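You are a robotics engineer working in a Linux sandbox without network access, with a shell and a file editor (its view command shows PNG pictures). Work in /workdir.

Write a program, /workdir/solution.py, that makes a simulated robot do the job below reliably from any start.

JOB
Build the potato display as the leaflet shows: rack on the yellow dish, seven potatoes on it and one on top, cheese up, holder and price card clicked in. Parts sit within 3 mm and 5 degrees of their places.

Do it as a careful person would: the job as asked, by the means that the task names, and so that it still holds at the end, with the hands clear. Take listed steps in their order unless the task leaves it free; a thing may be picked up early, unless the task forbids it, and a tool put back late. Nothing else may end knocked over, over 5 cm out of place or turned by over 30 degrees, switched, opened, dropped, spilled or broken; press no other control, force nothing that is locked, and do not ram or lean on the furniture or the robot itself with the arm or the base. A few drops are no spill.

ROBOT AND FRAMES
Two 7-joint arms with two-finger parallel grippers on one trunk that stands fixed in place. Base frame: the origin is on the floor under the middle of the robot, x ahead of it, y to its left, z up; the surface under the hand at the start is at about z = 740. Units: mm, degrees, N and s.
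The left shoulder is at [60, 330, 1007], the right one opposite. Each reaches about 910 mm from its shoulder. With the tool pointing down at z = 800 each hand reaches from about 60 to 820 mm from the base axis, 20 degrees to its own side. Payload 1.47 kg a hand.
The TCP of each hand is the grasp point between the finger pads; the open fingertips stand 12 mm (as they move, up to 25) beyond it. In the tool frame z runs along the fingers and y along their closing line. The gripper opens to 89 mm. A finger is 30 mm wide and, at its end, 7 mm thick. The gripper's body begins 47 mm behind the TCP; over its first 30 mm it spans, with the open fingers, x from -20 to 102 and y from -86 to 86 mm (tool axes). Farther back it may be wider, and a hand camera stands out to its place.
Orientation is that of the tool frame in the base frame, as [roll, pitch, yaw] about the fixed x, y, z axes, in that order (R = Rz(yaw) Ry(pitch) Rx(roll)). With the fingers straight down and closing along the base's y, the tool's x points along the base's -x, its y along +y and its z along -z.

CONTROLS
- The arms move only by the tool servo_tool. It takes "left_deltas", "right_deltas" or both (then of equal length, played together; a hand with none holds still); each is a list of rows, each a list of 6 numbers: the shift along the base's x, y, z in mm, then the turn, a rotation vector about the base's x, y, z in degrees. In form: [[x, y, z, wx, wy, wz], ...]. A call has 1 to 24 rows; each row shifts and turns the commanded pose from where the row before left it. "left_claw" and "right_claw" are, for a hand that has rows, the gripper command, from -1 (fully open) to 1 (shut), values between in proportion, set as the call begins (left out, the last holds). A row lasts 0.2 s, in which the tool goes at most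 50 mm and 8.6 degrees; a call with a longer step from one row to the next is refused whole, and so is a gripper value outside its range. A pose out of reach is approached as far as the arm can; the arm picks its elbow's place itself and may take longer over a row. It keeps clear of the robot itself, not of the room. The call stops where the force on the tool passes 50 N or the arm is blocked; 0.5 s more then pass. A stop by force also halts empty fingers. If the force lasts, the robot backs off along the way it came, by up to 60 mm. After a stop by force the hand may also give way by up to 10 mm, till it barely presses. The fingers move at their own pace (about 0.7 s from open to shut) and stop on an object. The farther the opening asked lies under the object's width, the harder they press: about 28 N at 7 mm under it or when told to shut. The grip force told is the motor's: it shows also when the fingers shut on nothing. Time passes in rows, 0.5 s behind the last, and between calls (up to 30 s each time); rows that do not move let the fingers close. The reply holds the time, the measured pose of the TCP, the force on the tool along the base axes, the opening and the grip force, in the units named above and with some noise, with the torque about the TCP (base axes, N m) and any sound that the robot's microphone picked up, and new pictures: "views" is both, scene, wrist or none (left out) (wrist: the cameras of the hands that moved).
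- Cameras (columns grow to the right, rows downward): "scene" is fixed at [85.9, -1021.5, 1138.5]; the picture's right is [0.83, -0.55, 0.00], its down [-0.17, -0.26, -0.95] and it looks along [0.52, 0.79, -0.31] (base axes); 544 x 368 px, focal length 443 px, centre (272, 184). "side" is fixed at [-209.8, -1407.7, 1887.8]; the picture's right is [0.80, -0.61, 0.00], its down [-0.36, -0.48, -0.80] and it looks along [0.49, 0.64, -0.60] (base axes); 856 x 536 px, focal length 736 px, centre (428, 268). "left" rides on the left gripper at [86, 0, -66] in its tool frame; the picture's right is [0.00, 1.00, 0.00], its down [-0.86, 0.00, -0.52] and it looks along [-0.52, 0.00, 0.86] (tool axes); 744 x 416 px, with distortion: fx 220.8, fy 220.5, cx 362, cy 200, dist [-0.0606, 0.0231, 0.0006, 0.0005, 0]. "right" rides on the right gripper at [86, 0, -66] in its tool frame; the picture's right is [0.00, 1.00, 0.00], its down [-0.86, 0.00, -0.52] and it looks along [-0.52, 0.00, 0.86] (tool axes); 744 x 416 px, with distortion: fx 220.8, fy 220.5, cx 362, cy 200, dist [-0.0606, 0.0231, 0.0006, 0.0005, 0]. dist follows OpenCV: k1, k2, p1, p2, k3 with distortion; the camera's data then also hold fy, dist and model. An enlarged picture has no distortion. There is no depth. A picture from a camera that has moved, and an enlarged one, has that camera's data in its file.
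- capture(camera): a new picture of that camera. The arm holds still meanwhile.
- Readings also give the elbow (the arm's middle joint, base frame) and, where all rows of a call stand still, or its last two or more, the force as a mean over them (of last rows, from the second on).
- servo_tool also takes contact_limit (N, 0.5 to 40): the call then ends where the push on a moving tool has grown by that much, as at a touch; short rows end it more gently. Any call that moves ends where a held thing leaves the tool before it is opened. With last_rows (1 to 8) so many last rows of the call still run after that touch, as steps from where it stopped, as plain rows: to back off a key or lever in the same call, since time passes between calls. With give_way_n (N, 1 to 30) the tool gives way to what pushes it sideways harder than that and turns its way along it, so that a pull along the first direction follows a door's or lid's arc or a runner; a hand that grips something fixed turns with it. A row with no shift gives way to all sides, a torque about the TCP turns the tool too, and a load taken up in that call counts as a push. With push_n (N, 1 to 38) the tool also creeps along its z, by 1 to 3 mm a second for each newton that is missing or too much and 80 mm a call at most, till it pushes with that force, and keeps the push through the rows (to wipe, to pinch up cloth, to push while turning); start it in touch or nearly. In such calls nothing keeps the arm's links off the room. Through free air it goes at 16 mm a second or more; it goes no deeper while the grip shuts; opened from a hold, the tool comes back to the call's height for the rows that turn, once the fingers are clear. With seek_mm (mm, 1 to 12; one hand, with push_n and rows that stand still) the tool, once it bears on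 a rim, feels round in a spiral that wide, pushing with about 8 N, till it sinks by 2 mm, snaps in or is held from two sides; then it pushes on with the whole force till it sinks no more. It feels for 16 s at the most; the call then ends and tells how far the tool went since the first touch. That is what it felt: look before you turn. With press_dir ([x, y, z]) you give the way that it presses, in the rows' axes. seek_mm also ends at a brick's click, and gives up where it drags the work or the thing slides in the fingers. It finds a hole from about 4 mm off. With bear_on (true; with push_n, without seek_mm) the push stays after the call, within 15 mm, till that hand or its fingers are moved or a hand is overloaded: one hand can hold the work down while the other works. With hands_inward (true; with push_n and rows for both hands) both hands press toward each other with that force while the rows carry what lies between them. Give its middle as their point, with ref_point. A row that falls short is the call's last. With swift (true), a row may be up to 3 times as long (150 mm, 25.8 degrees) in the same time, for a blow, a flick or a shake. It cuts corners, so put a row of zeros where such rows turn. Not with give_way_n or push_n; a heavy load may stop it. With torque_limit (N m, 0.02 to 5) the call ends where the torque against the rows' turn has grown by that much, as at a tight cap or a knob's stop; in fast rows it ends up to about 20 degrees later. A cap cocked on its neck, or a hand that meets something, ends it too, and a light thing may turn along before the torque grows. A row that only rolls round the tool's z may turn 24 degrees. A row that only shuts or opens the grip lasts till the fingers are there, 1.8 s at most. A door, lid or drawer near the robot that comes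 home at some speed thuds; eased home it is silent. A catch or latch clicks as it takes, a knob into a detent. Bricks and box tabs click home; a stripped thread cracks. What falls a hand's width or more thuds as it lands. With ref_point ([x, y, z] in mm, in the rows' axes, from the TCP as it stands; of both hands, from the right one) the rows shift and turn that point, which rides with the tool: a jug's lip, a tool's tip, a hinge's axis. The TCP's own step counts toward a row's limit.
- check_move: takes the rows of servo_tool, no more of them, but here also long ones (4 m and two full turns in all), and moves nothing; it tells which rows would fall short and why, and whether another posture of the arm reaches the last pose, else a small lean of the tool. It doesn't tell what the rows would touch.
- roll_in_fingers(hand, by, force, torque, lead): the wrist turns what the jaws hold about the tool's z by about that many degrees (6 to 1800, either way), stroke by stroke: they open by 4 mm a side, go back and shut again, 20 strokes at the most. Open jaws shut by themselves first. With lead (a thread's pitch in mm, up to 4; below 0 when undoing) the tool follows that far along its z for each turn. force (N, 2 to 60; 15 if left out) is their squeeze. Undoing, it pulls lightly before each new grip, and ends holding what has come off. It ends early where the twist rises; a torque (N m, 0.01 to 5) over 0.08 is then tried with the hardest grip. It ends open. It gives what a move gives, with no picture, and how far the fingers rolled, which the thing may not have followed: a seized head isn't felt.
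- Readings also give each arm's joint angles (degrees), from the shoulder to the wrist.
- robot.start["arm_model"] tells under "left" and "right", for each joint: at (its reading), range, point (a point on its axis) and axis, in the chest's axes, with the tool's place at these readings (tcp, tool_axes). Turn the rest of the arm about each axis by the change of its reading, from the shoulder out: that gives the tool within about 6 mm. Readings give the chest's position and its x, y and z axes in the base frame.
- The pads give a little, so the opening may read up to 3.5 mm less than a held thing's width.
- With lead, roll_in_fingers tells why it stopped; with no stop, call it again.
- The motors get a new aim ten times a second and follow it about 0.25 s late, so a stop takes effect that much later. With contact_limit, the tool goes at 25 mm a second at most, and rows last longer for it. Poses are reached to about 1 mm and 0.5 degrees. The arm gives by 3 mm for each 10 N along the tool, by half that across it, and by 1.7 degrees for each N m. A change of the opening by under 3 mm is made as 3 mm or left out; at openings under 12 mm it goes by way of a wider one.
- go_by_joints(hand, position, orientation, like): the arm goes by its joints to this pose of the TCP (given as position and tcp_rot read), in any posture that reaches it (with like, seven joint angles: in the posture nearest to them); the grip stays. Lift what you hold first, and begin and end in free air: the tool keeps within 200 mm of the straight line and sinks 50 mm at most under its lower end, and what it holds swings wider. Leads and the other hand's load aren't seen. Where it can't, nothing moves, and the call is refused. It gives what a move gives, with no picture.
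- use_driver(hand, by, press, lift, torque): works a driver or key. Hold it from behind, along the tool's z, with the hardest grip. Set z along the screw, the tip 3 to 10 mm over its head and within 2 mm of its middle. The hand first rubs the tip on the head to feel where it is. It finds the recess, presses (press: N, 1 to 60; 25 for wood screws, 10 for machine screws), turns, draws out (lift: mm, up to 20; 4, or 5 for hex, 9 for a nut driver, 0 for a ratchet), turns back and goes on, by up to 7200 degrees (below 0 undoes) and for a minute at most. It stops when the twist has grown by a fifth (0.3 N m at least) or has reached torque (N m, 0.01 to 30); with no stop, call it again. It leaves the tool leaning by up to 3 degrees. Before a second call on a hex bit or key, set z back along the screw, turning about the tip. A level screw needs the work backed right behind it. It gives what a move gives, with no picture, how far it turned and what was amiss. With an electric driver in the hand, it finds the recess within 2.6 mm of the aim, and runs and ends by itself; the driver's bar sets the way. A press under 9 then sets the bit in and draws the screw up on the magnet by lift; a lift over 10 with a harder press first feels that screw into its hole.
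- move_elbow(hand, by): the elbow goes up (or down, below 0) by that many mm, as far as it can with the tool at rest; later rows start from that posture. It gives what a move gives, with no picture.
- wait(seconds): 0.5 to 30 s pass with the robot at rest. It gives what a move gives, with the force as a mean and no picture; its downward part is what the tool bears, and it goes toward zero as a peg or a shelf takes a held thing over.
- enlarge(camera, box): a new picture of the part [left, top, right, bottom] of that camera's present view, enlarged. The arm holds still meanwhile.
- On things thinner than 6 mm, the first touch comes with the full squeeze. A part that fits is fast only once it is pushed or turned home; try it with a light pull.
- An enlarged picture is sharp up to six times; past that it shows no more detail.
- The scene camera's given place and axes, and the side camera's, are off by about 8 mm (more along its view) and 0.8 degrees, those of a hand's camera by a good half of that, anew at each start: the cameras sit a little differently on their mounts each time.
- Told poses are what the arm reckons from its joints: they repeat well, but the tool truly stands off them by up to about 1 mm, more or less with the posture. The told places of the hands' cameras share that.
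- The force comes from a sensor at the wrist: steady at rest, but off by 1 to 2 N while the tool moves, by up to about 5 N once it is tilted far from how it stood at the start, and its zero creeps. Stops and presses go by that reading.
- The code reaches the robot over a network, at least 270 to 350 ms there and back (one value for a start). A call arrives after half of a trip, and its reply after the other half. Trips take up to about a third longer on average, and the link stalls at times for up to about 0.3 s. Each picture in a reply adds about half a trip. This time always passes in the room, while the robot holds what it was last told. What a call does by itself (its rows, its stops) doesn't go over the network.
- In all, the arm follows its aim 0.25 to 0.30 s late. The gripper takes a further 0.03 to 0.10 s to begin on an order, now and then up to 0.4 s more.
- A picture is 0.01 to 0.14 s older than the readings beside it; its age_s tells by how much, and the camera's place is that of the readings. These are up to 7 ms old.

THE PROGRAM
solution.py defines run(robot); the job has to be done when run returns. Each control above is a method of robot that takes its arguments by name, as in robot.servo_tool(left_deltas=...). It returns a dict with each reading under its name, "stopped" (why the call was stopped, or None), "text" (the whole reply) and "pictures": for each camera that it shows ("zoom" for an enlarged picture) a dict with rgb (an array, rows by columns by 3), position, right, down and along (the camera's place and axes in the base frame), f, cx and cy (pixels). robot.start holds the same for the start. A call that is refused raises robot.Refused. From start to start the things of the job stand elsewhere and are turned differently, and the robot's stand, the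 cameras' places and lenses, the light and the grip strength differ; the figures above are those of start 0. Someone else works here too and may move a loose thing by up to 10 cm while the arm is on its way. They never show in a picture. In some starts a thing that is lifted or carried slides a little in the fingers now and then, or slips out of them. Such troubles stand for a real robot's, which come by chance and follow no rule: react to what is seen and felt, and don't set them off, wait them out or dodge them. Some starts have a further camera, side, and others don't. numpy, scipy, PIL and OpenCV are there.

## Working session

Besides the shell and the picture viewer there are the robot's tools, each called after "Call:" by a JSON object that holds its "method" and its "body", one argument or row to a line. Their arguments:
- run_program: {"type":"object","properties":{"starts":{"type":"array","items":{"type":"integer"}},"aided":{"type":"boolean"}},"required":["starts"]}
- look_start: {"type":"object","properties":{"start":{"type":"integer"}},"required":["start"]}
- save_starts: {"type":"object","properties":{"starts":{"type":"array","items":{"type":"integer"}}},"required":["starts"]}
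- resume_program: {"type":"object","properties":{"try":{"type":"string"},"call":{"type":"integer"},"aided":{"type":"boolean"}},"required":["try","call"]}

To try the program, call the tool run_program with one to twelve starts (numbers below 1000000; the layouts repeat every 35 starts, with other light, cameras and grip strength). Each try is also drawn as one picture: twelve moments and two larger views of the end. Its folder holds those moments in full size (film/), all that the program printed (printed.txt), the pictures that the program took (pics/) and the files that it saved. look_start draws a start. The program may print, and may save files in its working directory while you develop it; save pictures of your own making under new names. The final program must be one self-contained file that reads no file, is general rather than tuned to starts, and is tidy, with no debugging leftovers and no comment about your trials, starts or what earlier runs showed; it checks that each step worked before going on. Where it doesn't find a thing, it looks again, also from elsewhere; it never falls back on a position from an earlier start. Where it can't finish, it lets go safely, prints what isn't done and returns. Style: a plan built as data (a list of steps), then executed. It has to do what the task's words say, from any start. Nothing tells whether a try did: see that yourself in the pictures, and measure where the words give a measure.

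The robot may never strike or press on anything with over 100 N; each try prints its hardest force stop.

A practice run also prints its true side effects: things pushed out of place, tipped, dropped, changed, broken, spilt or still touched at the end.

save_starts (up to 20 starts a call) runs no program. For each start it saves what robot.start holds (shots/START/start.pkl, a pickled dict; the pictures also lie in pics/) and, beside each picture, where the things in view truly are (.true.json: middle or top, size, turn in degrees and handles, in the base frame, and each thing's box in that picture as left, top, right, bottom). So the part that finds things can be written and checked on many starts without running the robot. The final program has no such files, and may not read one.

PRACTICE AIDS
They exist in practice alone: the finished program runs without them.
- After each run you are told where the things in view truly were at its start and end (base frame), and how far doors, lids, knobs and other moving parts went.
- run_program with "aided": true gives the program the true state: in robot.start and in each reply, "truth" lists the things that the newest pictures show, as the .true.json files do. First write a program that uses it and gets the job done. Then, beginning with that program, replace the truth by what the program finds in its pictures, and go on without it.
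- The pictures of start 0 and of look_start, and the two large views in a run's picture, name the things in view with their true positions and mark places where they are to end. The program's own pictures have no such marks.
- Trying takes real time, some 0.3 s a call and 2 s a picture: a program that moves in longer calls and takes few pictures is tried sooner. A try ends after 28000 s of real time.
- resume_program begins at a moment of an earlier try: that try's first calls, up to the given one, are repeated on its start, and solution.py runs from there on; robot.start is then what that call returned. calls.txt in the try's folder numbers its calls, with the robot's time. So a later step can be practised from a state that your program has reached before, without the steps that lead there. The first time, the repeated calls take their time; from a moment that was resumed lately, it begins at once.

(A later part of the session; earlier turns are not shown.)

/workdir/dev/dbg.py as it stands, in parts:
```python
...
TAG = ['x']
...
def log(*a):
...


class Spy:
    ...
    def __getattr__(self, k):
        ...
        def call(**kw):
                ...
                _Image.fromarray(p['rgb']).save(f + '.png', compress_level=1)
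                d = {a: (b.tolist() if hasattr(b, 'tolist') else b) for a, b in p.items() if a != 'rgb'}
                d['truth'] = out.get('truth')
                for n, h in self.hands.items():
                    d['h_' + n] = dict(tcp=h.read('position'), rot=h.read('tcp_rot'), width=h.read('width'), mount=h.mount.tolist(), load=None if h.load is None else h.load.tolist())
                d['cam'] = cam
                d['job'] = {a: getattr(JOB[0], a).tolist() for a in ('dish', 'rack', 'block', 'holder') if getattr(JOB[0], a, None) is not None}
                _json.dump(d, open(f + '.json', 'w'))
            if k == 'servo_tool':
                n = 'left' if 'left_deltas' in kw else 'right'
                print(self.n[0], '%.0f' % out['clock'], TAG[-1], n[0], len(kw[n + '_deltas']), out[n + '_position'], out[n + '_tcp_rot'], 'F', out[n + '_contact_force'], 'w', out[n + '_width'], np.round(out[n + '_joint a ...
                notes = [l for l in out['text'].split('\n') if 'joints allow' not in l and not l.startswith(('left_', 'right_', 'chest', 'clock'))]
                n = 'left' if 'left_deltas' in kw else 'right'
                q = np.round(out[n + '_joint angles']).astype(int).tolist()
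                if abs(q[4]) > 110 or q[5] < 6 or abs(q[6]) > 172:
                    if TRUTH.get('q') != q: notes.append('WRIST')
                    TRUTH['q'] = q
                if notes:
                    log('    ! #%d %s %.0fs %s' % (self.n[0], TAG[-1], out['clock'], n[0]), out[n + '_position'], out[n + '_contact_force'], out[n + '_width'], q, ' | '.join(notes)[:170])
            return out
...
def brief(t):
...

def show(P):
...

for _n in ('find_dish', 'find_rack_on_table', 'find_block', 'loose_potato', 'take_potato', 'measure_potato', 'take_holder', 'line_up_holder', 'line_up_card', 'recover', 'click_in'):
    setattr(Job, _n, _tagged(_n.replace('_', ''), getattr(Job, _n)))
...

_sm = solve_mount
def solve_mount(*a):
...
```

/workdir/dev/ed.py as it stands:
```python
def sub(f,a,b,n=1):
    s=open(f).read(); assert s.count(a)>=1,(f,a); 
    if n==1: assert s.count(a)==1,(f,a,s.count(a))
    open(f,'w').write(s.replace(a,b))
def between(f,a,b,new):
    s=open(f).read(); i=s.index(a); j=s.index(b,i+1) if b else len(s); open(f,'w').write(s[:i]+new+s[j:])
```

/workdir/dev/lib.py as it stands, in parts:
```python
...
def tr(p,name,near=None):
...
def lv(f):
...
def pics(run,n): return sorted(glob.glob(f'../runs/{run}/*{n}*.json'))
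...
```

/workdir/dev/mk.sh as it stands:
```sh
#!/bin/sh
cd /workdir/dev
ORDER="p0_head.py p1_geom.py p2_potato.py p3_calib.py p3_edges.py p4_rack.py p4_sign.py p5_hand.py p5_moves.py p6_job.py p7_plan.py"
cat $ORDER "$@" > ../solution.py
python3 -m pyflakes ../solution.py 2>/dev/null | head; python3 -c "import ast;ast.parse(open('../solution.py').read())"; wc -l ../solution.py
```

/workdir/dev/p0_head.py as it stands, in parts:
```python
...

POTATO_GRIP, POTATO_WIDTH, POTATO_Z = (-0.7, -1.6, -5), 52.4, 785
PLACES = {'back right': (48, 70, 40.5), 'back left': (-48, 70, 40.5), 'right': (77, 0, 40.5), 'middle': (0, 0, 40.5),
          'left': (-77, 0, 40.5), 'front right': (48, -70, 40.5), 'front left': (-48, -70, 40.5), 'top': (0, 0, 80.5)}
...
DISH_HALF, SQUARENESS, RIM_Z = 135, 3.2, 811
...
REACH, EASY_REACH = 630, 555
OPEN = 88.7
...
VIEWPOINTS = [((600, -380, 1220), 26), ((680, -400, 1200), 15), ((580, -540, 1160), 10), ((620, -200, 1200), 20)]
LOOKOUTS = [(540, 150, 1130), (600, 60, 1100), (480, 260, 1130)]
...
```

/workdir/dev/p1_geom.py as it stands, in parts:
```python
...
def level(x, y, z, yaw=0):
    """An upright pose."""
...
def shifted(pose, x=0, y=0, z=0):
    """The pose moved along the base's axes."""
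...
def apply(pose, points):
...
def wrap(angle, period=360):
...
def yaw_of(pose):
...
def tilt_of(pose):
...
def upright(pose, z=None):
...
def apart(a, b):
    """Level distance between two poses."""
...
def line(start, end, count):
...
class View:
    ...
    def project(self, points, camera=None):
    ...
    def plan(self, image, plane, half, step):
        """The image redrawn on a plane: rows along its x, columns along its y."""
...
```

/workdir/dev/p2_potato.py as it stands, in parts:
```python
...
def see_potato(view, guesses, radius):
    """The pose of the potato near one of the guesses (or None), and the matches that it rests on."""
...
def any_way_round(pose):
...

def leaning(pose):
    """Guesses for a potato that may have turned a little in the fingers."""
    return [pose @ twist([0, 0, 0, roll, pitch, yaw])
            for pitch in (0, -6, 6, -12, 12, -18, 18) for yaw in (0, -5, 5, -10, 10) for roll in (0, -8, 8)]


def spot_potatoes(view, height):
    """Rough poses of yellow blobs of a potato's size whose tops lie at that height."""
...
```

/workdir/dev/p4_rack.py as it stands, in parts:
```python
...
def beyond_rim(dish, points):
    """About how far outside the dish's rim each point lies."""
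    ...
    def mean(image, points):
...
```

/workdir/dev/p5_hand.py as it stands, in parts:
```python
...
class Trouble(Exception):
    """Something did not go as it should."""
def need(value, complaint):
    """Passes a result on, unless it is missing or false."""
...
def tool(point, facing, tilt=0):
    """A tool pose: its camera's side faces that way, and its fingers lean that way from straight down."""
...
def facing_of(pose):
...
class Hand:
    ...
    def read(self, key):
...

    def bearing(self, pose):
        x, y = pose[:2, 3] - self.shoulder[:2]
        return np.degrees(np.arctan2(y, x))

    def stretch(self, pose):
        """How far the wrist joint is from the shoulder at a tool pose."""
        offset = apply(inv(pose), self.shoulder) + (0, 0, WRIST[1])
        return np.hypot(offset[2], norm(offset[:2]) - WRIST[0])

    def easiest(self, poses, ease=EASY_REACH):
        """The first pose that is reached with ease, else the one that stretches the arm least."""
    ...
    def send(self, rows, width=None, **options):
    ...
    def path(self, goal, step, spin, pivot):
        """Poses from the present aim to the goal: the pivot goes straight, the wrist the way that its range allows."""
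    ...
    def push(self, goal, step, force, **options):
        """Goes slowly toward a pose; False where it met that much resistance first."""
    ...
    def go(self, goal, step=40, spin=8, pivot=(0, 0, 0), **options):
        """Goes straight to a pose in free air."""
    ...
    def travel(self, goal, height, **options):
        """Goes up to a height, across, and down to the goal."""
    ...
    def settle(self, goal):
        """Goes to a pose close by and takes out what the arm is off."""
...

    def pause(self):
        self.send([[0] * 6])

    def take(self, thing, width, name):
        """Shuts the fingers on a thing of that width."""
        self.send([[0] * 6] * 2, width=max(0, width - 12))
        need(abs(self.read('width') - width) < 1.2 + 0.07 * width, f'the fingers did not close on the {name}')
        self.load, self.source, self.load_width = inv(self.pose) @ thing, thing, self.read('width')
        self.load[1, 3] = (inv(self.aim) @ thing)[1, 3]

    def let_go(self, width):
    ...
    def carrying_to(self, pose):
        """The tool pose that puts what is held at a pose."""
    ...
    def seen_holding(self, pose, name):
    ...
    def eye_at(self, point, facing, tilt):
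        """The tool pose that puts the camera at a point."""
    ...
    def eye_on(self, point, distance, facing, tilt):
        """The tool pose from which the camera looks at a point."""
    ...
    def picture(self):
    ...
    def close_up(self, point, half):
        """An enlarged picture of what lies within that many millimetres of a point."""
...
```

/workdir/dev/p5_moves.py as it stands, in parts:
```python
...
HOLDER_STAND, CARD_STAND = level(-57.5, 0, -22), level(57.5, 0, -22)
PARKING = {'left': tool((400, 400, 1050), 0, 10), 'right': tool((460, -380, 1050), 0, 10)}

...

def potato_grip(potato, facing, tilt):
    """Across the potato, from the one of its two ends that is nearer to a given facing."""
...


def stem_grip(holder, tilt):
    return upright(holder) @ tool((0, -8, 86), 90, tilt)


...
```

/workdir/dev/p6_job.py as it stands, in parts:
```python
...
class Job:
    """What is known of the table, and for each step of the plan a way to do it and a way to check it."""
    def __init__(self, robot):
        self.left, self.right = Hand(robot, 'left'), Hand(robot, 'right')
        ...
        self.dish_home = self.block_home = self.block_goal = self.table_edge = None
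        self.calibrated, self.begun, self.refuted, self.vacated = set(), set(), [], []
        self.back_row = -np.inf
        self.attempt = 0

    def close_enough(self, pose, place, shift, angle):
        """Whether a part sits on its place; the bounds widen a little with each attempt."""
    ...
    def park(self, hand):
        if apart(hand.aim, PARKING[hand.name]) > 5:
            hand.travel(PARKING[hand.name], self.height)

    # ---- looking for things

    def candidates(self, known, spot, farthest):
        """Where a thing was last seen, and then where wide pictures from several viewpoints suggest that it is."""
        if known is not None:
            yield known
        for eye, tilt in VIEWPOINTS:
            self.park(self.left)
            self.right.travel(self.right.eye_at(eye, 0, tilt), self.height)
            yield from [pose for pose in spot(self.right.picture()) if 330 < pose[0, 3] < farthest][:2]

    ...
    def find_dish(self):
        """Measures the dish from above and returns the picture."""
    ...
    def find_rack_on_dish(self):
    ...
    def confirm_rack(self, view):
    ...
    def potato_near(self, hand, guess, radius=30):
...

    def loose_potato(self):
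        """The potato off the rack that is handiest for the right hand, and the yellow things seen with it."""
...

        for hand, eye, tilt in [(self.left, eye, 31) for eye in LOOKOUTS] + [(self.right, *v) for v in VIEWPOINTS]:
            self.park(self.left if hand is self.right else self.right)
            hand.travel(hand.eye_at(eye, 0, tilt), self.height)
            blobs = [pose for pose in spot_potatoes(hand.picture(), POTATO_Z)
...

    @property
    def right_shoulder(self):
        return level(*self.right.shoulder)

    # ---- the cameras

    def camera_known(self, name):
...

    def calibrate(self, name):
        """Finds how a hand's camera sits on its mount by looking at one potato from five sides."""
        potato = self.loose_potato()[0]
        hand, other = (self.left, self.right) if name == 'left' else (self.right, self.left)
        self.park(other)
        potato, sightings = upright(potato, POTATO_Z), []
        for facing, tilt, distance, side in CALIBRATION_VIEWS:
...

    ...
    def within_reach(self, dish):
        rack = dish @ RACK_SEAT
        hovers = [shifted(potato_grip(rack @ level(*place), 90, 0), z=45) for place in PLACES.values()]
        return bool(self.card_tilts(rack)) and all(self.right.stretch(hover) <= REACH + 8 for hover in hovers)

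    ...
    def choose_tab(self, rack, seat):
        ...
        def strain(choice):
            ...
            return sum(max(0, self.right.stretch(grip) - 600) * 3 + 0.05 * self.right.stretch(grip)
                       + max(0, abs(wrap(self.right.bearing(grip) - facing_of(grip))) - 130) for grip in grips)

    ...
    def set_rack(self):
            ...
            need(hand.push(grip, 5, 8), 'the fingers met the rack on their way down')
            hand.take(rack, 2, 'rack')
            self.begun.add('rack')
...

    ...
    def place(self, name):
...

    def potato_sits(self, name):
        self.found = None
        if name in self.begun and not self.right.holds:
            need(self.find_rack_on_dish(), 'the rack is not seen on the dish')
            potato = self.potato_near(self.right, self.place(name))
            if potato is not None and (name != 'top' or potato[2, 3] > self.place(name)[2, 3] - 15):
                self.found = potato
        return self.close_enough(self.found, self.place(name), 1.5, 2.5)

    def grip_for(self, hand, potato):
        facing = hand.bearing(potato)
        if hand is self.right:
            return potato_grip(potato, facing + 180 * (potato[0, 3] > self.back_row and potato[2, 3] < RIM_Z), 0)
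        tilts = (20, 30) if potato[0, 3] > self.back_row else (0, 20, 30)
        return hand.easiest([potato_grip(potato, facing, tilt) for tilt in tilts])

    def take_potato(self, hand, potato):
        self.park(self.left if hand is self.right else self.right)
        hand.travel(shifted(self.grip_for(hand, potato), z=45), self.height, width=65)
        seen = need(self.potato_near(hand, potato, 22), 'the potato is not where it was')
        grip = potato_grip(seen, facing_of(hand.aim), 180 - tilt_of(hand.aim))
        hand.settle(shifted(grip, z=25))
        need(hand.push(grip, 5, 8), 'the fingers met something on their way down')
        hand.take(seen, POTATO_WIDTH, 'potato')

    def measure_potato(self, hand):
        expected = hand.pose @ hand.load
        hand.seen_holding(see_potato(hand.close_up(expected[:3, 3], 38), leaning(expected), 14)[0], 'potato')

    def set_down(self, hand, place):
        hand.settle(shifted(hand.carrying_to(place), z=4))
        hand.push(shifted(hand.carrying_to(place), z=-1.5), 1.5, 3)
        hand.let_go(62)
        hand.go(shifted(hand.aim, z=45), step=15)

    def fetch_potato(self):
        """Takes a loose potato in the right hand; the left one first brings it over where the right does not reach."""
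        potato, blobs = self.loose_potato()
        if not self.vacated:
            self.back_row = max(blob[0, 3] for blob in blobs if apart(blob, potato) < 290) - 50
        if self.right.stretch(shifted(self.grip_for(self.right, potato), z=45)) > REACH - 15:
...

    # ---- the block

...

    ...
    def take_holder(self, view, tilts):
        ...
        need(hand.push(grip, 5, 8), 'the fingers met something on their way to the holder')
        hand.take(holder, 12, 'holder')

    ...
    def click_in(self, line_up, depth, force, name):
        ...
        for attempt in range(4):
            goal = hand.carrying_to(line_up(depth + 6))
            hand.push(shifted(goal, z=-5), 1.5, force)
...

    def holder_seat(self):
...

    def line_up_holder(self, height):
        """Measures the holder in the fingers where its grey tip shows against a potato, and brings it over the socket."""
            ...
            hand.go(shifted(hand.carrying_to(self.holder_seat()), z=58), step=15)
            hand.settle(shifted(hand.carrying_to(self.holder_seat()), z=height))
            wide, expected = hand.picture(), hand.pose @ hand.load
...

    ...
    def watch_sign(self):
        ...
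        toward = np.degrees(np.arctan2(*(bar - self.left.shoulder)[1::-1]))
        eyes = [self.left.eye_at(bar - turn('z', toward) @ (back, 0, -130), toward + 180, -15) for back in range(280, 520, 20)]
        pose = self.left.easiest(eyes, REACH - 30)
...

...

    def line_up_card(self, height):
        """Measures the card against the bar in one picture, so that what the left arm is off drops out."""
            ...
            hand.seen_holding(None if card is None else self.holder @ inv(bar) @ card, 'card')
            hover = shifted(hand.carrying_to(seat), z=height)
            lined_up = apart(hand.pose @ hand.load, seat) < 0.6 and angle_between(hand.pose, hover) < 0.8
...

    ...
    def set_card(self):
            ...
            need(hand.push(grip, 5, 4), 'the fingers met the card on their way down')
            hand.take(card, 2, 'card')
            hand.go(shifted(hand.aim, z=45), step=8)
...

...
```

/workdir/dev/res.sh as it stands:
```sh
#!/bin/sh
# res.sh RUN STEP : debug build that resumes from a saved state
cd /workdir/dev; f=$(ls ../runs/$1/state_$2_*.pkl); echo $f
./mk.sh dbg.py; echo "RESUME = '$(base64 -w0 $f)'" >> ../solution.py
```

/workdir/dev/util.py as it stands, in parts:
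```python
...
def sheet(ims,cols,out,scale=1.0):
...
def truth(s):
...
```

```bash
cd /workdir/dev; python3 - <<'E'
from ed import *
sub('p5_hand.py','''    def pause(self):''','''    def straighten(self):
        """Brings the elbow back over the line from shoulder to hand, the tool staying where it is."""
        like = [self.bearing(self.aim), -20, 0, 125, 0, 70, self.wrist_sense * wrap(self.bearing(self.aim) - facing_of(self.aim))]
        with contextlib.suppress(self.robot.Refused):
            self.reply = self.robot.go_by_joints(hand=self.name, position=list(self.read('position')),
                                                 orientation=list(self.read('tcp_rot')), like=[float(q) for q in like])
            self.aim = self.pose

    def pause(self):''')
sub('p5_hand.py','''    def bearing(self, pose):''','''    @property
    def twist(self):
        """How far the upper arm is turned about its length."""
        return abs(self.read('joint angles')[2])

    def bearing(self, pose):''')
sub('p6_job.py','''            hand.travel(PARKING[hand.name], self.height)
''','''            hand.travel(PARKING[hand.name], self.height)
        if hand.twist > 35 and not hand.holds:
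            hand.straighten()

    def make_ready(self, hand):
        """Gets the other hand out of the way, and this arm out of a twisted posture."""
        self.park(self.left if hand is self.right else self.right)
        if hand.twist > 70 and not hand.holds:
            self.park(hand)
''')
s=open('p6_job.py').read()
s=s.replace("            self.park(self.left)\n            self.right.","            self.make_ready(self.right)\n            self.right.")
s=s.replace("        self.park(self.left)\n        self.right.travel","        self.make_ready(self.right)\n        self.right.travel")
s=s.replace("            self.park(self.left if hand is self.right else self.right)\n","            self.make_ready(hand)\n")
s=s.replace("        self.park(self.left if hand is self.right else self.right)\n        hand.travel","        self.make_ready(hand)\n        hand.travel")
s=s.replace('''        hand, other = (self.left, self.right) if name == 'left' else (self.right, self.left)
        self.park(other)
''','''        hand = self.left if name == 'left' else self.right
        self.make_ready(hand)
''')
open('p6_job.py','w').write(s)
sub('p5_moves.py',"tool((400, 400, 1050), 0, 10), 'right': tool((460, -380, 1050), 0, 10)","tool((400, 400, 1080), 0, 10), 'right': tool((440, -420, 1080), 0, 10)")
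sub('dbg.py','''            if k == 'servo_tool':
''','''            if k == 'go_by_joints':
                log('    joints #%d %.0fs' % (self.n[0], out['clock']), kw['hand'], np.round(out[kw['hand'] + '_joint angles']).astype(int).tolist(), out[kw['hand'] + '_position'], out['stopped'])
            if k == 'servo_tool':
''')
sub('dbg.py',"if 'joints allow' not in l and","if 'joints allow' not in l and not ('force on the tool changed' in l and TAG[-1] in ('setpotato', 'setrack')) and")
E
grep -n "park(" p6_job.py; ./res.sh 013_start0 20
```

```text
22:    def park(self, hand):
30:        self.park(self.left if hand is self.right else self.right)
32:            self.park(hand)
506:        self.park(self.left)
507:        self.park(self.right)
../runs/013_start0/state_20_call655.pkl
1622 ../solution.py
```

Call:
{"method": "resume_program", "body": {
  "try": "013_start0",
  "call": 655,
  "aided": true
}}

```text
start 0: the program ran to its end; ended at 1097 s after 71 calls; force stops 0; side effects: none; picture: runs/014_start0/film.png
truly, at the start (base frame, mm): square yellow dish middle [575.0, -186.0, 776.0], turned -93.0 degrees; potato rack middle [471.0, -529.0, 765.0], turned -11.0 degrees; cheese potato middle [476.0, 61.0, 764.0], turned -179.0 degrees; cheese potato middle [479.0, 146.0, 764.0], turned 174.0 degrees; cheese potato middle [480.0, 229.0, 764.0], turned -1.0 degrees; cheese potato middle [574.0, 57.0, 764.0], turned 178.0 degrees; cheese potato middle [575.0, 140.0, 764.0], turned -6.0 degrees; cheese potato middle [580.0, 229.0, 764.0], turned -177.0 degrees; cheese potato middle [670.0, 50.0, 764.0], turned 2.0 degrees; cheese potato middle [675.0, 139.0, 764.0], turned 176.0 degrees; card holder middle [769.0, -467.0,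 811.0], turned -55.0 degrees; cheese potato price card middle [836.0, -561.0, 781.0], turned -55.0 degrees; dark baking tray middle [576.0, 141.0, 746.0], turned -92.0 degrees; uncapped kale pouch middle [557.0, 400.0, 806.0], turned -87.0 degrees; uncapped kale pouch middle [627.0, 400.0, 806.0], turned -92.0 degrees; uncapped kale pouch middle [697.0, 400.0, 806.0], turned -89.0 degrees
truly, at the end (base frame, mm): square yellow dish middle [575.0, -186.0, 776.0], turned -93.0 degrees; potato rack middle [575.0, -186.0, 820.0], turned -93.0 degrees; cheese potato middle [641.0, -237.0, 835.0], turned -93.0 degrees; cheese potato middle [646.0, -141.0, 835.0], turned -94.0 degrees; cheese potato middle [578.0, -108.0, 835.0], turned -93.0 degrees; cheese potato middle [569.0, -261.0, 835.0], turned -93.0 degrees; cheese potato middle [572.0, -185.0, 835.0], turned -93.0 degrees; cheese potato middle [506.0, -133.0, 835.0], turned -93.0 degrees; cheese potato middle [501.0, -229.0, 835.0], turned -93.0 degrees; cheese potato middle [573.0, -184.0, 874.0], turned -93.0 degrees; card holder middle [683.0, -191.0, 881.0], turned -93.0 degrees; cheese potato price card middle [683.0, -191.0, 969.0], turned -93.0 degrees; uncapped kale pouch middle [557.0, 400.0, 806.0], turned -87.0 degrees; uncapped carrot pouch middle [557.0, 520.0, 806.0], turned -93.0 degrees; uncapped kale pouch middle [627.0, 400.0, 806.0], turned -92.0 degrees; uncapped carrot pouch middle [627.0, 520.0, 806.0], turned -88.0 degrees
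truly, parts that move: pizza box inner wall turns from 90 (shut) to 0 (open) degrees: 0 at the start, 0 to 0 on the way, 0 at the end; pizza box wall top turns from 90 (shut) to 0 (open) degrees: -0 at the start, -0 to -0 on the way, -0 at the end; pizza box right front ear turns from 90 (shut) to 0 (open) degrees: -0 at the start, -0 to -0 on the way, -0 at the end; pizza box left front ear turns from 90 (shut) to 0 (open) degrees: -0 at the start, -0 to -0 on the way, -0 at the end
The potato display is built.
```

```bash
cd /workdir/runs/014_start0; cut -c1-200 log.txt; cd ../../dev; python3 - <<'E'
from lib import *
fs=pics('014_start0','lineupcard')[:1]+pics('014_start0','lineupcard')[-1:]+pics('014_start0','cardsits')+pics('014_start0','setcard')[:1]
sheet([lv(f)[1].rgb.astype('u1') for f in fs],2,'../pics/b.png',0.8)
E
```

```text
ACT price card clicked in #0 0s R [-106, -38, 96, 85, 38, 90, -9] [162, -168, 1235]
    joints #2 975s right [-14, -25, 0, 126, 3, 70, -16] [440.0, -419.4, 1079.7] None
    001_findblock_rz see_block (672.5 -540.8 768.0 yaw -100.9 tilt 0.0) 0.53 T(672 -541 754 yaw -101 tilt 0)
    001_findblock_rz see_outline (661.2 -598.1 746.0 yaw -101.3 tilt 0.0) 0.98 
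    002_setcard_rw see_outline (672.8 -541.0 768.0 yaw -101.2 tilt 0.0) 0.56 
    ! #23 lineupcard 1014s l [545.9, -74.1, 1053.3] [0.3, -0.4, 0.0] 62.4 [23, 20, 21, 83, -8, 63, -175] WRIST
    ! #24 lineupcard 1015s l [546.0, -73.8, 1052.9] [0.4, 0.2, -0.2] 62.4 [23, 20, 21, 84, -8, 63, -175] WRIST
    003_lineupcard_lz see_outline (682.6 -194.4 816.3 yaw -92.9 tilt 0.4) 0.99 
    003_lineupcard_lz see_outline (682.5 -192.3 964.6 yaw -93.0 tilt 0.2) 1.00 
    in hand card [-1.4, -0.0, -0.3, 0.0, 0.3, 0.0]
    004_lineupcard_lz see_outline (682.6 -194.5 816.3 yaw -92.9 tilt 0.4) 0.97 
    004_lineupcard_lz see_outline (682.6 -194.2 950.6 yaw -93.0 tilt 0.5) 0.99 
    in hand card [0.0, -0.0, -3.1, 0.0, 0.1, 0.0]
    ! #41 clickin 1037s r [682.9, -191.9, 1007.3] [-1.7, -0.7, 5.2] 2.0 [-9, 31, 19, 74, 16, 72, -84] heard: snap
    005_cardsits_lz see_outline (682.5 -194.7 816.4 yaw -92.9 tilt 0.5) 0.65 
    005_cardsits_lz see_outline (682.6 -193.7 935.6 yaw -92.9 tilt 0.4) 1.00 
    OFF cardsits [-0.0, 0.0, 0.2, 0.0, 0.1, -0.0] True
DONE price card clicked in #46 1044s
    006_findblock_rz see_block (672.5 -540.7 768.0 yaw -101.0 tilt 0.0) 0.66 T(672 -541 754 yaw -101 tilt 0)
ACT block back in its place #52 1059s R [-21, 11, -2, 98, 5, 62, -25] [161, -371, 1284]
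    007_findblock_rz see_block (803.5 -508.0 768.0 yaw -55.2 tilt 0.0) 0.88 T(803 -509 754 yaw -55 tilt 0)
DONE block back in its place #64 1086s
DONE dish back in its place #64 1086s
ACT hands clear #64 1086s R [-33, 20, 17, 92, 0, 49, -17] [194, -397, 1264]
DONE hands clear #71 1097s
real 39 s
```

View /workdir/pics/b.png

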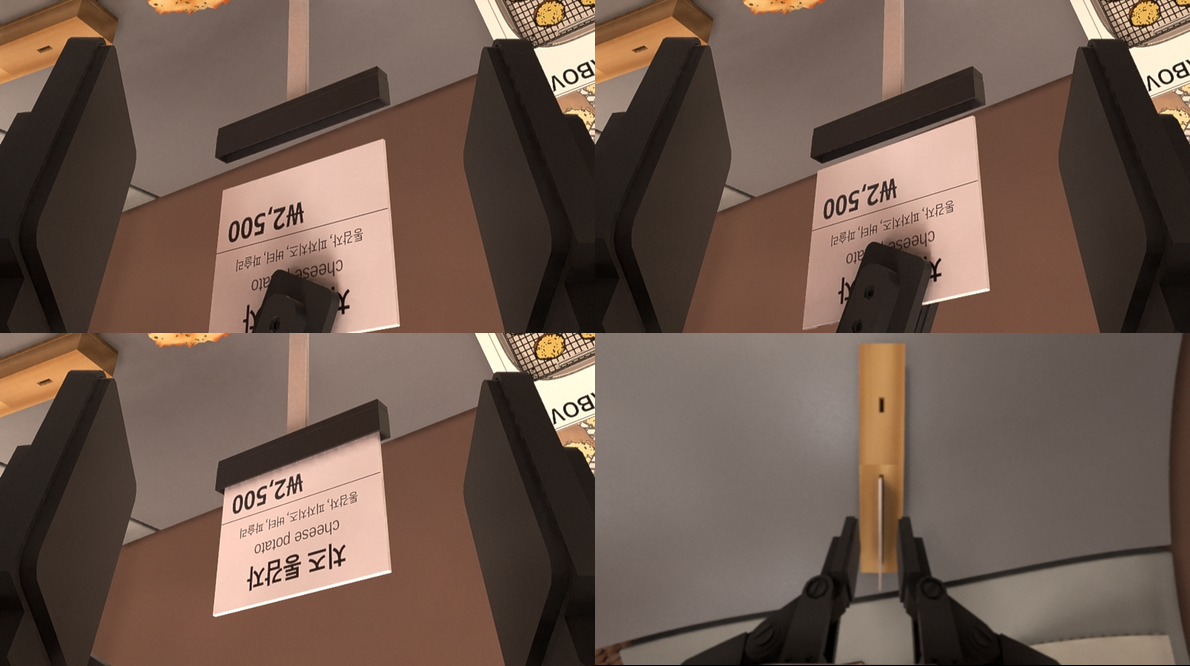

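```bash
cd /workdir/dev; python3 - <<'E'
from lib import *
p,v=lv(pics('013_start2','095_')[0]); print([t for t in p['truth'] if 'cheese potato'==t['name'] and t['centre'][2]<800], tr(p,'dark baking tray'))
p,v=lv(pics('013_start2','024_')[0]); print([t for t in p['truth'] if 'cheese potato'==t['name']][:1])
ims=[]
for f in pics('013_start2','_loosepotato_?z'):
    n=int(os.path.basename(f)[:3])
    if 96<=n<=115:
        p,v=lv(f); u=v.project([(524,167,765)])[0]
        if 100<u[0]<644 and 50<u[1]<366: print(f); ims.append(v.rgb.astype('u1'))
# potato outline from above
p,v=lv(pics('013_start0','potatosits')[0]); P=see_potato(v,any_way_round(upright(np.array(p['job']['rack']))@level(48,70,40.5)),30)[0]
im=np.nan_to_num(v.plan(v.rgb,P@level(0,0,-12),(52,52),0.25)).astype('u1').copy()
for k in range(8,417,40): cv2.line(im,(k,0),(k,416),(0,255,0),1); cv2.line(im,(0,k),(416,k),(0,255,0),1)
sheet(ims[:3]+[im],2,'../pics/b.png')
E
```

```text
[{'name': 'cheese potato', 'centre': [524.0, 167.0, 765.0], 'size': [67.0, 53.0, 40.0], 'yaw': 8.0, 'tilt': 73, 'foot_top_z': [728.0, 803.0]}] {'name': 'dark baking tray', 'centre': [620.0, 73.0, 746.0], 'size': [280.0, 305.0, 12.0], 'yaw': -91.0, 'tilt': 0, 'foot_top_z': [740.0, 752.0]}
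[{'name': 'cheese potato', 'centre': [537.0, 16.0, 764.0], 'size': [67.0, 53.0, 40.0], 'yaw': -178.0, 'tilt': 0, 'foot_top_z': [744.0, 783.0]}]
../runs/013_start2/102_loosepotato_lz.json
```

View /workdir/pics/b.png

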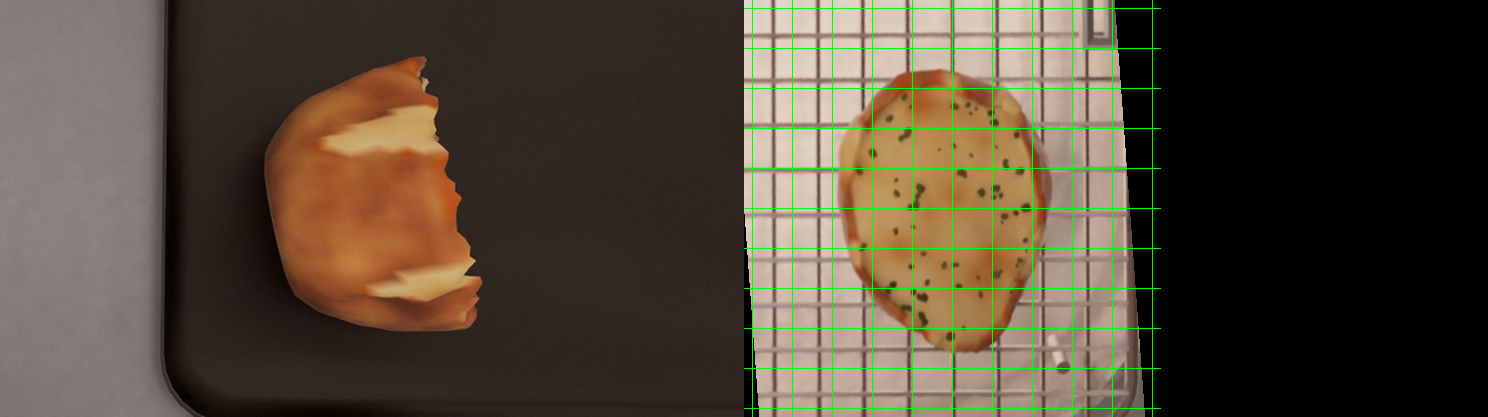

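```bash
cd /workdir/dev; python3 - <<'E'
from lib import *
# table's front edge and tray zone relative to the potatoes, from the start pictures
for s in (0,2,4,7,12,15):
    T=truth(s); P=np.array([t['centre'] for t in T if t['name']=='cheese potato']); 
    g=lambda n:[t for t in T if n in t['name']]
    d=g('dish')[0]['centre']; tray=g('baking')[0]; po=np.array([t['centre'] for t in g('pouch')])
    print(s,'median',np.median(P,0)[:2],'tray',tray['centre'][:2],tray['yaw'],'dish',d[:2],'pouch y',po[:,1].min(), [ (t['name'],t['centre']) for t in T if 'leaf' in t['name']])
ims=[]
for run,n in (('013_start0','001_'),('013_start2','001_')):
    p,v=lv(pics(run,n)[0]); im=np.nan_to_num(v.plan(v.rgb,level(600,100,740),(400,400),2)).astype('u1').copy()
    for k in range(0,401,50): cv2.line(im,(k,0),(k,400),(0,255,0),1); cv2.line(im,(0,k),(400,k),(0,255,0),1); cv2.putText(im,str(200+2*k),(2,k-2),0,0.4,(255,255,0))
    ims.append(im)
sheet(ims,2,'../pics/b.png')
E
```

```text
0 median [574.5 139.5] tray [576.0, 141.0] -92.0 dish [575.0, -186.0] pouch y 400.0 []
2 median [619.5  72. ] tray [620.0, 73.0] -91.0 dish [684.0, -232.0] pouch y 350.0 []
4 median [591.  142.5] tray [596.0, 148.0] -84.0 dish [589.0, -199.0] pouch y 400.0 []
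7 median [612.  179.5] tray [613.0, 181.0] -89.0 dish [626.0, -149.0] pouch y 450.0 []
12 median [614. 143.] tray [615.0, 144.0] -89.0 dish [469.0, -177.0] pouch y 400.0 []
15 median [611.5 132. ] tray [613.0, 134.0] -88.0 dish [623.0, -203.0] pouch y 400.0 []
```

View /workdir/pics/b.png

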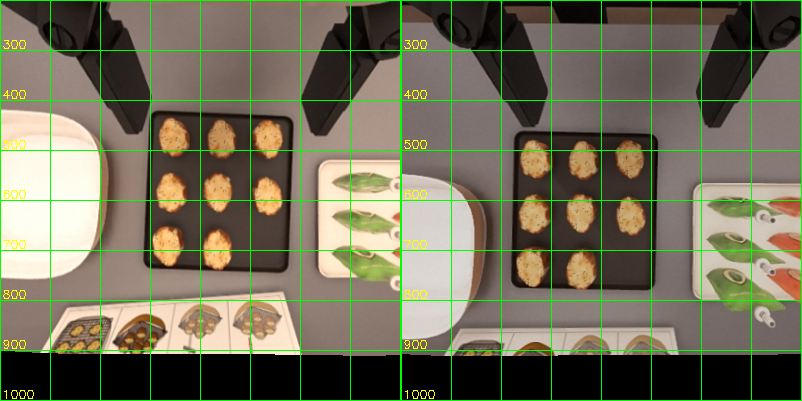

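```bash
cd /workdir/dev; python3 - <<'E'
from ed import *
sub('p0_head.py','''POTATO_GRIP, POTATO_WIDTH, POTATO_Z = (-0.7, -1.6, -5), 52.4, 785
''','''POTATO_GRIP, POTATO_HALF, POTATO_Z = (-0.7, -1.6, -5), (33.5, 26.5), 785
FREE_SPOTS = [(-88, -75), (-88, 0), (0, -75), (-215, -60), (-215, 40), (0, 0)]
''')
sub('p2_potato.py','''def leaning(pose):''','''def on_its_side(blob, facing):
    """Guesses for a fallen potato whose cheese looks about that way."""
    return [level(*blob[:2, 3], blob[2, 3] - 20, facing + yaw) @ twist([0, 0, 0, 0, 74, 0]) @ level(0, 0, 20, spin)
            for yaw in (0, -15, 15, -30, 30) for spin in range(0, 360, 5)]


def leaning(pose):''')
between('p5_moves.py','def potato_grip(','def stem_grip(','''def stance(potato):
    """A level pose at a potato's grip point; x runs along the potato or, if it has fallen, the way its cheese looks."""
    heading = yaw_of(potato) if tilt_of(potato) < 40 else np.degrees(np.arctan2(potato[1, 2], potato[0, 2]))
    return level(*apply(potato, POTATO_GRIP), heading)


def potato_grips(potato, left, right):
    """Ways to take a potato, the best first: hand, turn from the potato's stance, tilt and opening."""
    if tilt_of(potato) < 40:
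        ways = [(hand, spins, tilt, width) for spins, width in (((0, 180), 65), ((90, 270), 82), ((45, 135, 225, 315), 80))
                for hand, tilt in ((right, 0), (left, 0), (left, 20), (right, 20), (left, 35))]
    else:
        ways = [(hand, (spin,), tilt, width) for spin, tilt, width in ((0, -10, 86), (0, 10, 86), (180, 0, 86), (180, 25, 86))
                for hand in (right, left)]
    for hand, spins, tilt, width in ways:
        for spin in sorted(spins, key=lambda spin: hand.wrist_turn(stance(potato) @ tool((0, 0, 0), spin))):
            yield Grip(hand, spin, tilt, width)


def clear_of(potatoes, points):
    """Whether all points lie a little outside the outlines of those potatoes that reach up to them."""
    return all(norm(apply(inv(stance(potato)), points)[:, :2] / POTATO_HALF, axis=1).min() > 1.12
               for potato in potatoes if potato[2, 3] > points[:, 2].min() - 20)


''')
sub('p5_moves.py','''PARKING = ''','''Grip = collections.namedtuple('Grip', 'hand spin tilt width')
PARKING = ''')
sub('p5_hand.py','''    def stretch(self, pose):''','''    def wrist_turn(self, pose):
        return abs(wrap(self.bearing(pose) - facing_of(pose)))

    def stretch(self, pose):''')
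between('p5_hand.py','    def take(','        self.load, self.source','''    def take(self, thing, least, most, name):
        """Shuts the fingers on a thing whose width lies between two bounds."""
        self.send([[0] * 6] * 2, width=max(0, least - 8))
        need(least < self.read('width') < most, f'the fingers did not close on the {name}')
''')
f='p6_job.py'
sub(f,"hand.take(rack, 2, 'rack')","hand.take(rack, 0.8, 3.5, 'rack')")
sub(f,"hand.take(card, 2, 'card')","hand.take(card, 0.8, 3.5, 'card')")
sub(f,"hand.take(holder, 12, 'holder')","hand.take(holder, 9, 14, 'holder')")
sub(f,"abs(wrap(self.right.bearing(grip) - facing_of(grip)))","self.right.wrist_turn(grip)")
sub(f,"[shifted(potato_grip(rack @ level(*place), 90, 0), z=45) for place in PLACES.values()]","[rack @ tool((x, y, z + 40), 0) for x, y, z in PLACES.values()]")
sub(f,'''        self.calibrated, self.begun, self.refuted, self.vacated = set(), set(), [], []
        self.back_row = -np.inf
''','''        self.tray = None
        self.calibrated, self.begun, self.filled, self.ruled_out = set(), set(), set(), []
''')
sub(f,"hand.travel(PARKING[hand.name], self.height)","hand.travel(PARKING[hand.name], self.height, width=None if hand.holds else OPEN)")
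between(f,'    def loose_potato(','    # ---- the cameras','''    def fallen_potato(self, blob):
        """Looks at a yellow thing from all round for the cheese of a potato that lies on its side."""
        hand = min(self.left, self.right, key=lambda hand: hand.stretch(blob @ tool((0, 0, 0), 0)))
        self.make_ready(hand)
        for facing in hand.bearing(blob) + np.array([150, 90, 30, -30, -90, -150]):
            pose = hand.easiest([hand.eye_on(blob[:3, 3], 270, facing, tilt) for tilt in (-8, 0, 10)], REACH)
            if hand.stretch(pose) < REACH + 10:
                hand.travel(pose, pose[2, 3])
                potato = see_potato(hand.close_up(blob[:3, 3] - (0, 0, 15), 50), on_its_side(blob, facing), 25)[0]
                if potato is not None:
                    return potato
        self.ruled_out.append(blob)
        return None

    def spare_among(self, hand, blobs, wanted):
        """The potatoes among the wanted yellow things, upright ones first, each with what stands round it."""
        def crowd(blob):
            return [other for other in blobs if other is not blob and apart(other, blob) < 80]

        doubtful = []
        for blob in sorted(wanted, key=lambda blob: (len(crowd(blob)), -blob[1, 3] < 0, norm(blob[:3, 3] - self.right.shoulder))):
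            potato = self.potato_near(hand, blob)
            if potato is None:
                doubtful.append(blob)
            elif potato[2, 3] < blob[2, 3] + 45:
                others = [other for other in blobs if other is not blob and apart(other, blob) >= 80]
                for other in crowd(blob):
                    seen = self.potato_near(hand, other)
                    others += [other, other @ level(0, 0, 0, 90)] if seen is None else [seen]
                yield potato, others
        for blob in doubtful:
            if all(apart(blob, other) > 20 for other in self.ruled_out):
                potato = self.fallen_potato(blob)
                if potato is not None:
                    yield potato, [other for other in blobs if other is not blob]

    def loose_potatoes(self):
        """Potatoes beside the dish, from one viewpoint after another."""
        for hand, eye, tilt in [(self.left, eye, 31) for eye in LOOKOUTS] + [(self.right, *view) for view in VIEWPOINTS]:
            self.make_ready(hand)
            hand.travel(hand.eye_at(eye, 0, tilt), self.height)
            blobs = [pose for pose in spot_potatoes(hand.picture(), POTATO_Z)
                     if 300 < pose[0, 3] < 790 and norm(pose[:2, 3] - eye[:2]) < 380 and not self.behind_dish(pose, eye)]
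            if self.tray is None:
                self.tray = find_cluster(blobs)
            if self.tray is not None:
                yield from self.spare_among(hand, blobs, [blob for blob in blobs if blob[1, 3] < self.tray[1, 3] + 220])
        self.ruled_out = []

    def behind_dish(self, blob, eye):
        """Whether the line of sight to a yellow thing meets the dish or what lies on it."""
        if self.dish is None:
            return False
        part = (RIM_Z + 45 - blob[2, 3]) / (eye[2] - blob[2, 3])
        return beyond_rim(self.dish, line(blob[:3, 3], blob[:3, 3] + part * (eye - blob[:3, 3]), 4)).min() < 5

    def stray_potatoes(self, name):
        """Potatoes on the rack that fill no place, beginning with one that has just missed its own."""
        seated = [self.place(other) for other in self.filled]
        if self.found is not None:
            yield self.found, seated
        blobs = [blob for blob in spot_potatoes(self.find_dish(), self.place('middle')[2, 3])
                 if beyond_rim(self.dish, blob[:3, 3]) < 0 and all(apart(blob, place) > 30 for place in seated)]
        for potato, others in self.spare_among(self.right, blobs, blobs):
            yield potato, others + seated

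''')
sub(f,"potato = self.loose_potato()[0]","potato = need(next((potato for potato, _ in self.loose_potatoes() if tilt_of(potato) < 10), None), 'no potato is to be seen')")
between(f,'    def potato_sits(','    # ---- the block','''    def potato_sits(self, name):
        self.found = None
        self.filled.discard(name)
        if name in self.begun and not self.right.holds:
            need(self.find_rack_on_dish(), 'the rack is not seen on the dish')
            potato = self.potato_near(self.right, self.place(name))
            if potato is not None and (name != 'top' or potato[2, 3] > self.place(name)[2, 3] - 15):
                self.found = potato
        if self.close_enough(self.found, self.place(name), 1.5, 2.5):
            self.filled.add(name)
        return name in self.filled

    def room_for(self, hand, pose, width, others):
        """Whether a hand reaches a pose from above and keeps clear of potatoes, dish, leaflet and pouches there."""
        plumb, half = tool(pose[:3, 3], facing_of(pose)), width / 2
        fingers = apply(plumb, [(x, side * (half + out), 0) for x in (-15, 0, 15) for side in (-1, 1) for out in (0, 9)])
        knuckles = apply(plumb, [(x, side * (half + 25), 0) for x in (-15, 15) for side in (-1, 1)])
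        camera = apply(pose, [(102, y, -47) for y in (-25, 25)])
        ahead, aside = (camera - self.tray[:3, 3])[:, :2].T
        beside_dish = pose[2, 3] < RIM_Z
        return (hand.stretch(shifted(pose, z=45)) < REACH + (-15 if beside_dish else 10) and hand.wrist_turn(pose) < 170
                and clear_of(others, fingers)
                and not (beside_dish and (beyond_rim(self.dish, np.r_[knuckles, camera]).min() < 2 or aside.max() > 215
                                          or (ahead - 0.35 * (camera[:, 2] - 827)).max() > 180)))

    def take_potato(self, potato, grip):
        hand, hold = grip.hand, tool((0, 0, 0), grip.spin, grip.tilt)
        self.make_ready(hand)
        hand.travel(shifted(stance(potato) @ hold, z=45), self.height, width=grip.width)
        if grip.spin == 0 or tilt_of(potato) < 40:
            seen = self.potato_near(hand, potato, 22)
            need(seen is not None and apart(seen, potato) < 10, 'the potato is not where it was')
            potato = seen
        hand.settle(shifted(stance(potato) @ hold, z=25))
        need(hand.push(stance(potato) @ hold, 5, 6), 'the fingers met something on their way down')
        hand.take(potato, 47, grip.width - 7, 'potato')

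    def move_aside(self, hand, others):
        """Sets the potato in a hand down, as upright as may be, where there is room and the right hand reaches."""
        def release(spot, facing):
            return min((tool(spot, facing, tilt) for tilt in range(-10, 46, 5)), key=lambda pose: tilt_of(pose @ hand.load))

        spots = [apply(self.tray, (x, y, POTATO_GRIP[2])) for x, y in FREE_SPOTS]
        spots = [spot for spot in spots if all(norm(spot[:2] - other[:2, 3]) > 82 for other in others)
                 and beyond_rim(self.dish, spot) > 75 and self.right.stretch(tool(spot + (0, 0, 45), 0)) < REACH - 20]
        facings = [0, 30, -30, 60, -60, 90, -90]
        if tilt_of(hand.source) < 40:
            facings = facing_of(hand.aim) - wrap(yaw_of(hand.source), 180) + np.array([0, 180, 90, -90])
        poses = (release(spot, facing) for spot in spots for facing in facings)
        width = min(OPEN, hand.load_width + 12)
        pose = need(next((pose for pose in poses if self.room_for(hand, pose, width, others)), None), 'there is no free spot')
        hand.travel(shifted(pose, z=10), 860 if hand.source[2, 3] < RIM_Z and apart(pose, hand.aim) < 260 else self.height, step=30)
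        hand.push(shifted(pose, z=-12), 2, 3)
        hand.let_go(width)
        hand.go(shifted(hand.aim, z=45), step=15)

    def fetch_potato(self, name):
        """Takes a potato across its width in the right hand; one that cannot be taken so is first moved aside."""
        for _ in range(5):
            strays = self.stray_potatoes(name) if name in self.begun else []
            choices = ((potato, others, grip) for potato, others in itertools.chain(strays, self.loose_potatoes())
                       for grip in potato_grips(potato, self.left, self.right)
                       if self.room_for(grip.hand, stance(potato) @ tool((0, 0, 0), grip.spin, grip.tilt), grip.width, others))
            potato, others, grip = need(next(choices, None), 'no potato is to be had')
            self.found = None
            self.take_potato(potato, grip)
            if grip.hand is self.right and grip.spin % 180 == 0 and grip.tilt == 0 and tilt_of(potato) < 15:
                return
            self.move_aside(grip.hand, others)
        raise Trouble('no potato comes to lie where the right hand can take it')

    def set_potato(self, name):
        hand = self.right
        if not hand.holds:
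            self.fetch_potato(name)
        self.begun.add(name)
        hand.travel(shifted(hand.carrying_to(self.place(name)), z=45), self.height - 20, step=30)
        need(hand.holds, 'the potato has left the fingers')
        self.confirm_rack(hand.picture())
        expected = hand.pose @ hand.load
        hand.seen_holding(see_potato(hand.close_up(expected[:3, 3], 38), leaning(expected), 14)[0], 'potato')
        hand.settle(shifted(hand.carrying_to(self.place(name)), z=4))
        hand.push(shifted(hand.carrying_to(self.place(name)), z=-1.5), 1.5, 3)
        hand.let_go(62)
        hand.go(shifted(hand.aim, z=45), step=15)

''')
sub(f,"(len(crowd(blob)), -blob[1, 3] < 0, norm(blob[:3, 3] - self.right.shoulder))","(len(crowd(blob)), norm(blob[:3, 3] - self.right.shoulder))")
sub(f,"toward + 180, -15)","toward + 168, -15)")
sub(f,"line_up(depth + 6)","line_up(depth)")
sub(f,"hand.settle(shifted(hand.carrying_to(self.holder_seat()), z=height))","hand.settle(shifted(hand.carrying_to(self.holder_seat()), z=depth + 6))")
sub(f,"def line_up_holder(self, height)","def line_up_holder(self, depth)")
sub(f,"def line_up_card(self, height)","def line_up_card(self, depth)")
sub(f,"hover = shifted(hand.carrying_to(seat), z=height)","hover = shifted(hand.carrying_to(seat), z=depth + 15)")
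open('p2_potato.py','a').write('''

def find_cluster(blobs):
    """The middle of the largest group of yellow things, or None where there is no group."""
    groups = [[other[:3, 3] for other in blobs if apart(other, blob) < 165] for blob in blobs]
    group = max(groups, key=len, default=[])
    return level(*np.median(group, 0)) if len(group) >= 6 else None
''')
sub('dbg.py',"'loose_potato', 'take_potato', 'measure_potato',","'fetch_potato', 'fallen_potato', 'move_aside', 'take_potato',")
sub('dbg.py',"('setpotato', 'setrack')","('setpotato', 'setrack', 'moveaside')")
sub('dbg.py',"_sm = solve_mount","""_tp = Job.take_potato
def _take(self, potato, grip):
    log('    GRIP', show(potato), grip.hand.name, grip[1:])
    return _tp(self, potato, grip)
Job.take_potato = _take

_sm = solve_mount""")
E
cat > t8.py <<'E'
from lib import *
import pickle
for run in ('013_start0','013_start2','011_start0'):
    p,v=lv(pics(run,'001_')[0]); eye=LOOKOUTS[0]
    B=[b for b in spot_potatoes(v,POTATO_Z) if 300<b[0,3]<790 and norm(b[:2,3]-eye[:2])<380]
    print(len(B),show(find_cluster(B)),brief(tr(p,'dark baking tray')),[b[:2,3].astype(int).tolist() for b in B])
E
python3 t8.py; ./mk.sh dbg.py
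```

```text
14 (580.0 52.0 785.0 yaw 0.0 tilt 0.0) ([576.0, 141.0, 746.0], -92.0, 0) [[476, 56], [484, 228], [672, 48], [584, 224], [580, 52], [480, 144], [680, 136], [580, 136], [592, -56], [704, 380], [628, 388], [540, -52], [716, 432], [644, -60]]
14 (616.0 -16.0 785.0 yaw 0.0 tilt 0.0) ([620.0, 73.0, 746.0], -91.0, 0) [[512, -12], [516, 160], [712, -16], [620, 160], [720, 72], [516, 72], [616, -16], [744, 448], [616, 72], [672, 448], [596, 440], [616, -104], [692, -104], [744, -108]]
13 (580.0 52.0 785.0 yaw 0.0 tilt 0.0) ([576.0, 141.0, 746.0], -92.0, 0) [[476, 56], [484, 228], [672, 48], [580, 52], [588, 228], [484, 144], [684, 136], [580, 140], [596, -56], [632, 392], [704, 380], [544, -52], [648, -60]]
1729 ../solution.py
```

```bash
cd /workdir/dev; python3 - <<'E'
from ed import *
between('p2_potato.py','def find_cluster(',None,'''def find_tray(blobs):
    """The middle of the three rows of potatoes among yellow things, or None."""
    if len(blobs) < 6:
        return None
    middles = np.array([blob[:3, 3] - (x, y, 0) for blob in blobs for x in (-97, 0, 97) for y in (-84, 0, 84)])
    votes = norm(middles[:, None] - middles, axis=-1) < 22
    best = votes[votes.sum(1).argmax()]
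    return level(*middles[best].mean(0)) if best.sum() >= 6 else None
''')
sub('p6_job.py','find_cluster','find_tray')
E
sed -i 's/find_cluster/find_tray/' t8.py; python3 t8.py | cut -c1-100; ./mk.sh dbg.py; cat > rep.py <<'E'
import sys,glob,re,os
# short report of runs: rep.py 015
for d in sorted(glob.glob('/workdir/runs/%s_*'%sys.argv[1]),key=lambda d:int(d.split('start')[-1])):
    if not os.path.exists(d+'/log.txt'): print(d,'no log'); continue
    L=open(d+'/log.txt').read().split('\n')
    offs=[eval(re.search(r'\[.*\]',l).group()) for l in L if 'OFF' in l and 'True' in l]
    print('==',os.path.basename(d),'acts',sum(l.startswith('ACT') for l in L),'worst off %.1f mm %.1f deg'%(max([(o[0]**2+o[1]**2)**.5 for o in offs]+[0]),max([max(map(abs,o[3:])) for o in offs]+[0])),L[-2][:40])
    n=0
    for l in L:
        m=re.search(r'in hand \w+ (\[.*\])',l)
        big=m and (max(map(abs,eval(m.group(1))[:3]))>3.5 or max(map(abs,eval(m.group(1))[3:]))>3)
        odd='GRIP' in l and not re.search(r'\((0|180), (0|20), 65\)',l)
        if 'TROUBLE' in l or ('OFF' in l and 'False' in l) or big or odd or ('!' in l and 'snap' not in l) or 'Error' in l:
            n+=1
            if n<=int(sys.argv[2]) if len(sys.argv)>2 else n<=10: print('  ',re.sub(r"'x', ",'',l.strip())[:190])
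E
```

```text
14 (579.1 138.5 785.0 yaw 0.0 tilt 0.0) ([576.0, 141.0, 746.0], -92.0, 0) [[476, 56], [484, 228], [6
14 (615.6 72.0 785.0 yaw 0.0 tilt 0.0) ([620.0, 73.0, 746.0], -91.0, 0) [[512, -12], [516, 160], [71
13 (580.6 139.5 785.0 yaw 0.0 tilt 0.0) ([576.0, 141.0, 746.0], -92.0, 0) [[476, 56], [484, 228], [6
1732 ../solution.py
```

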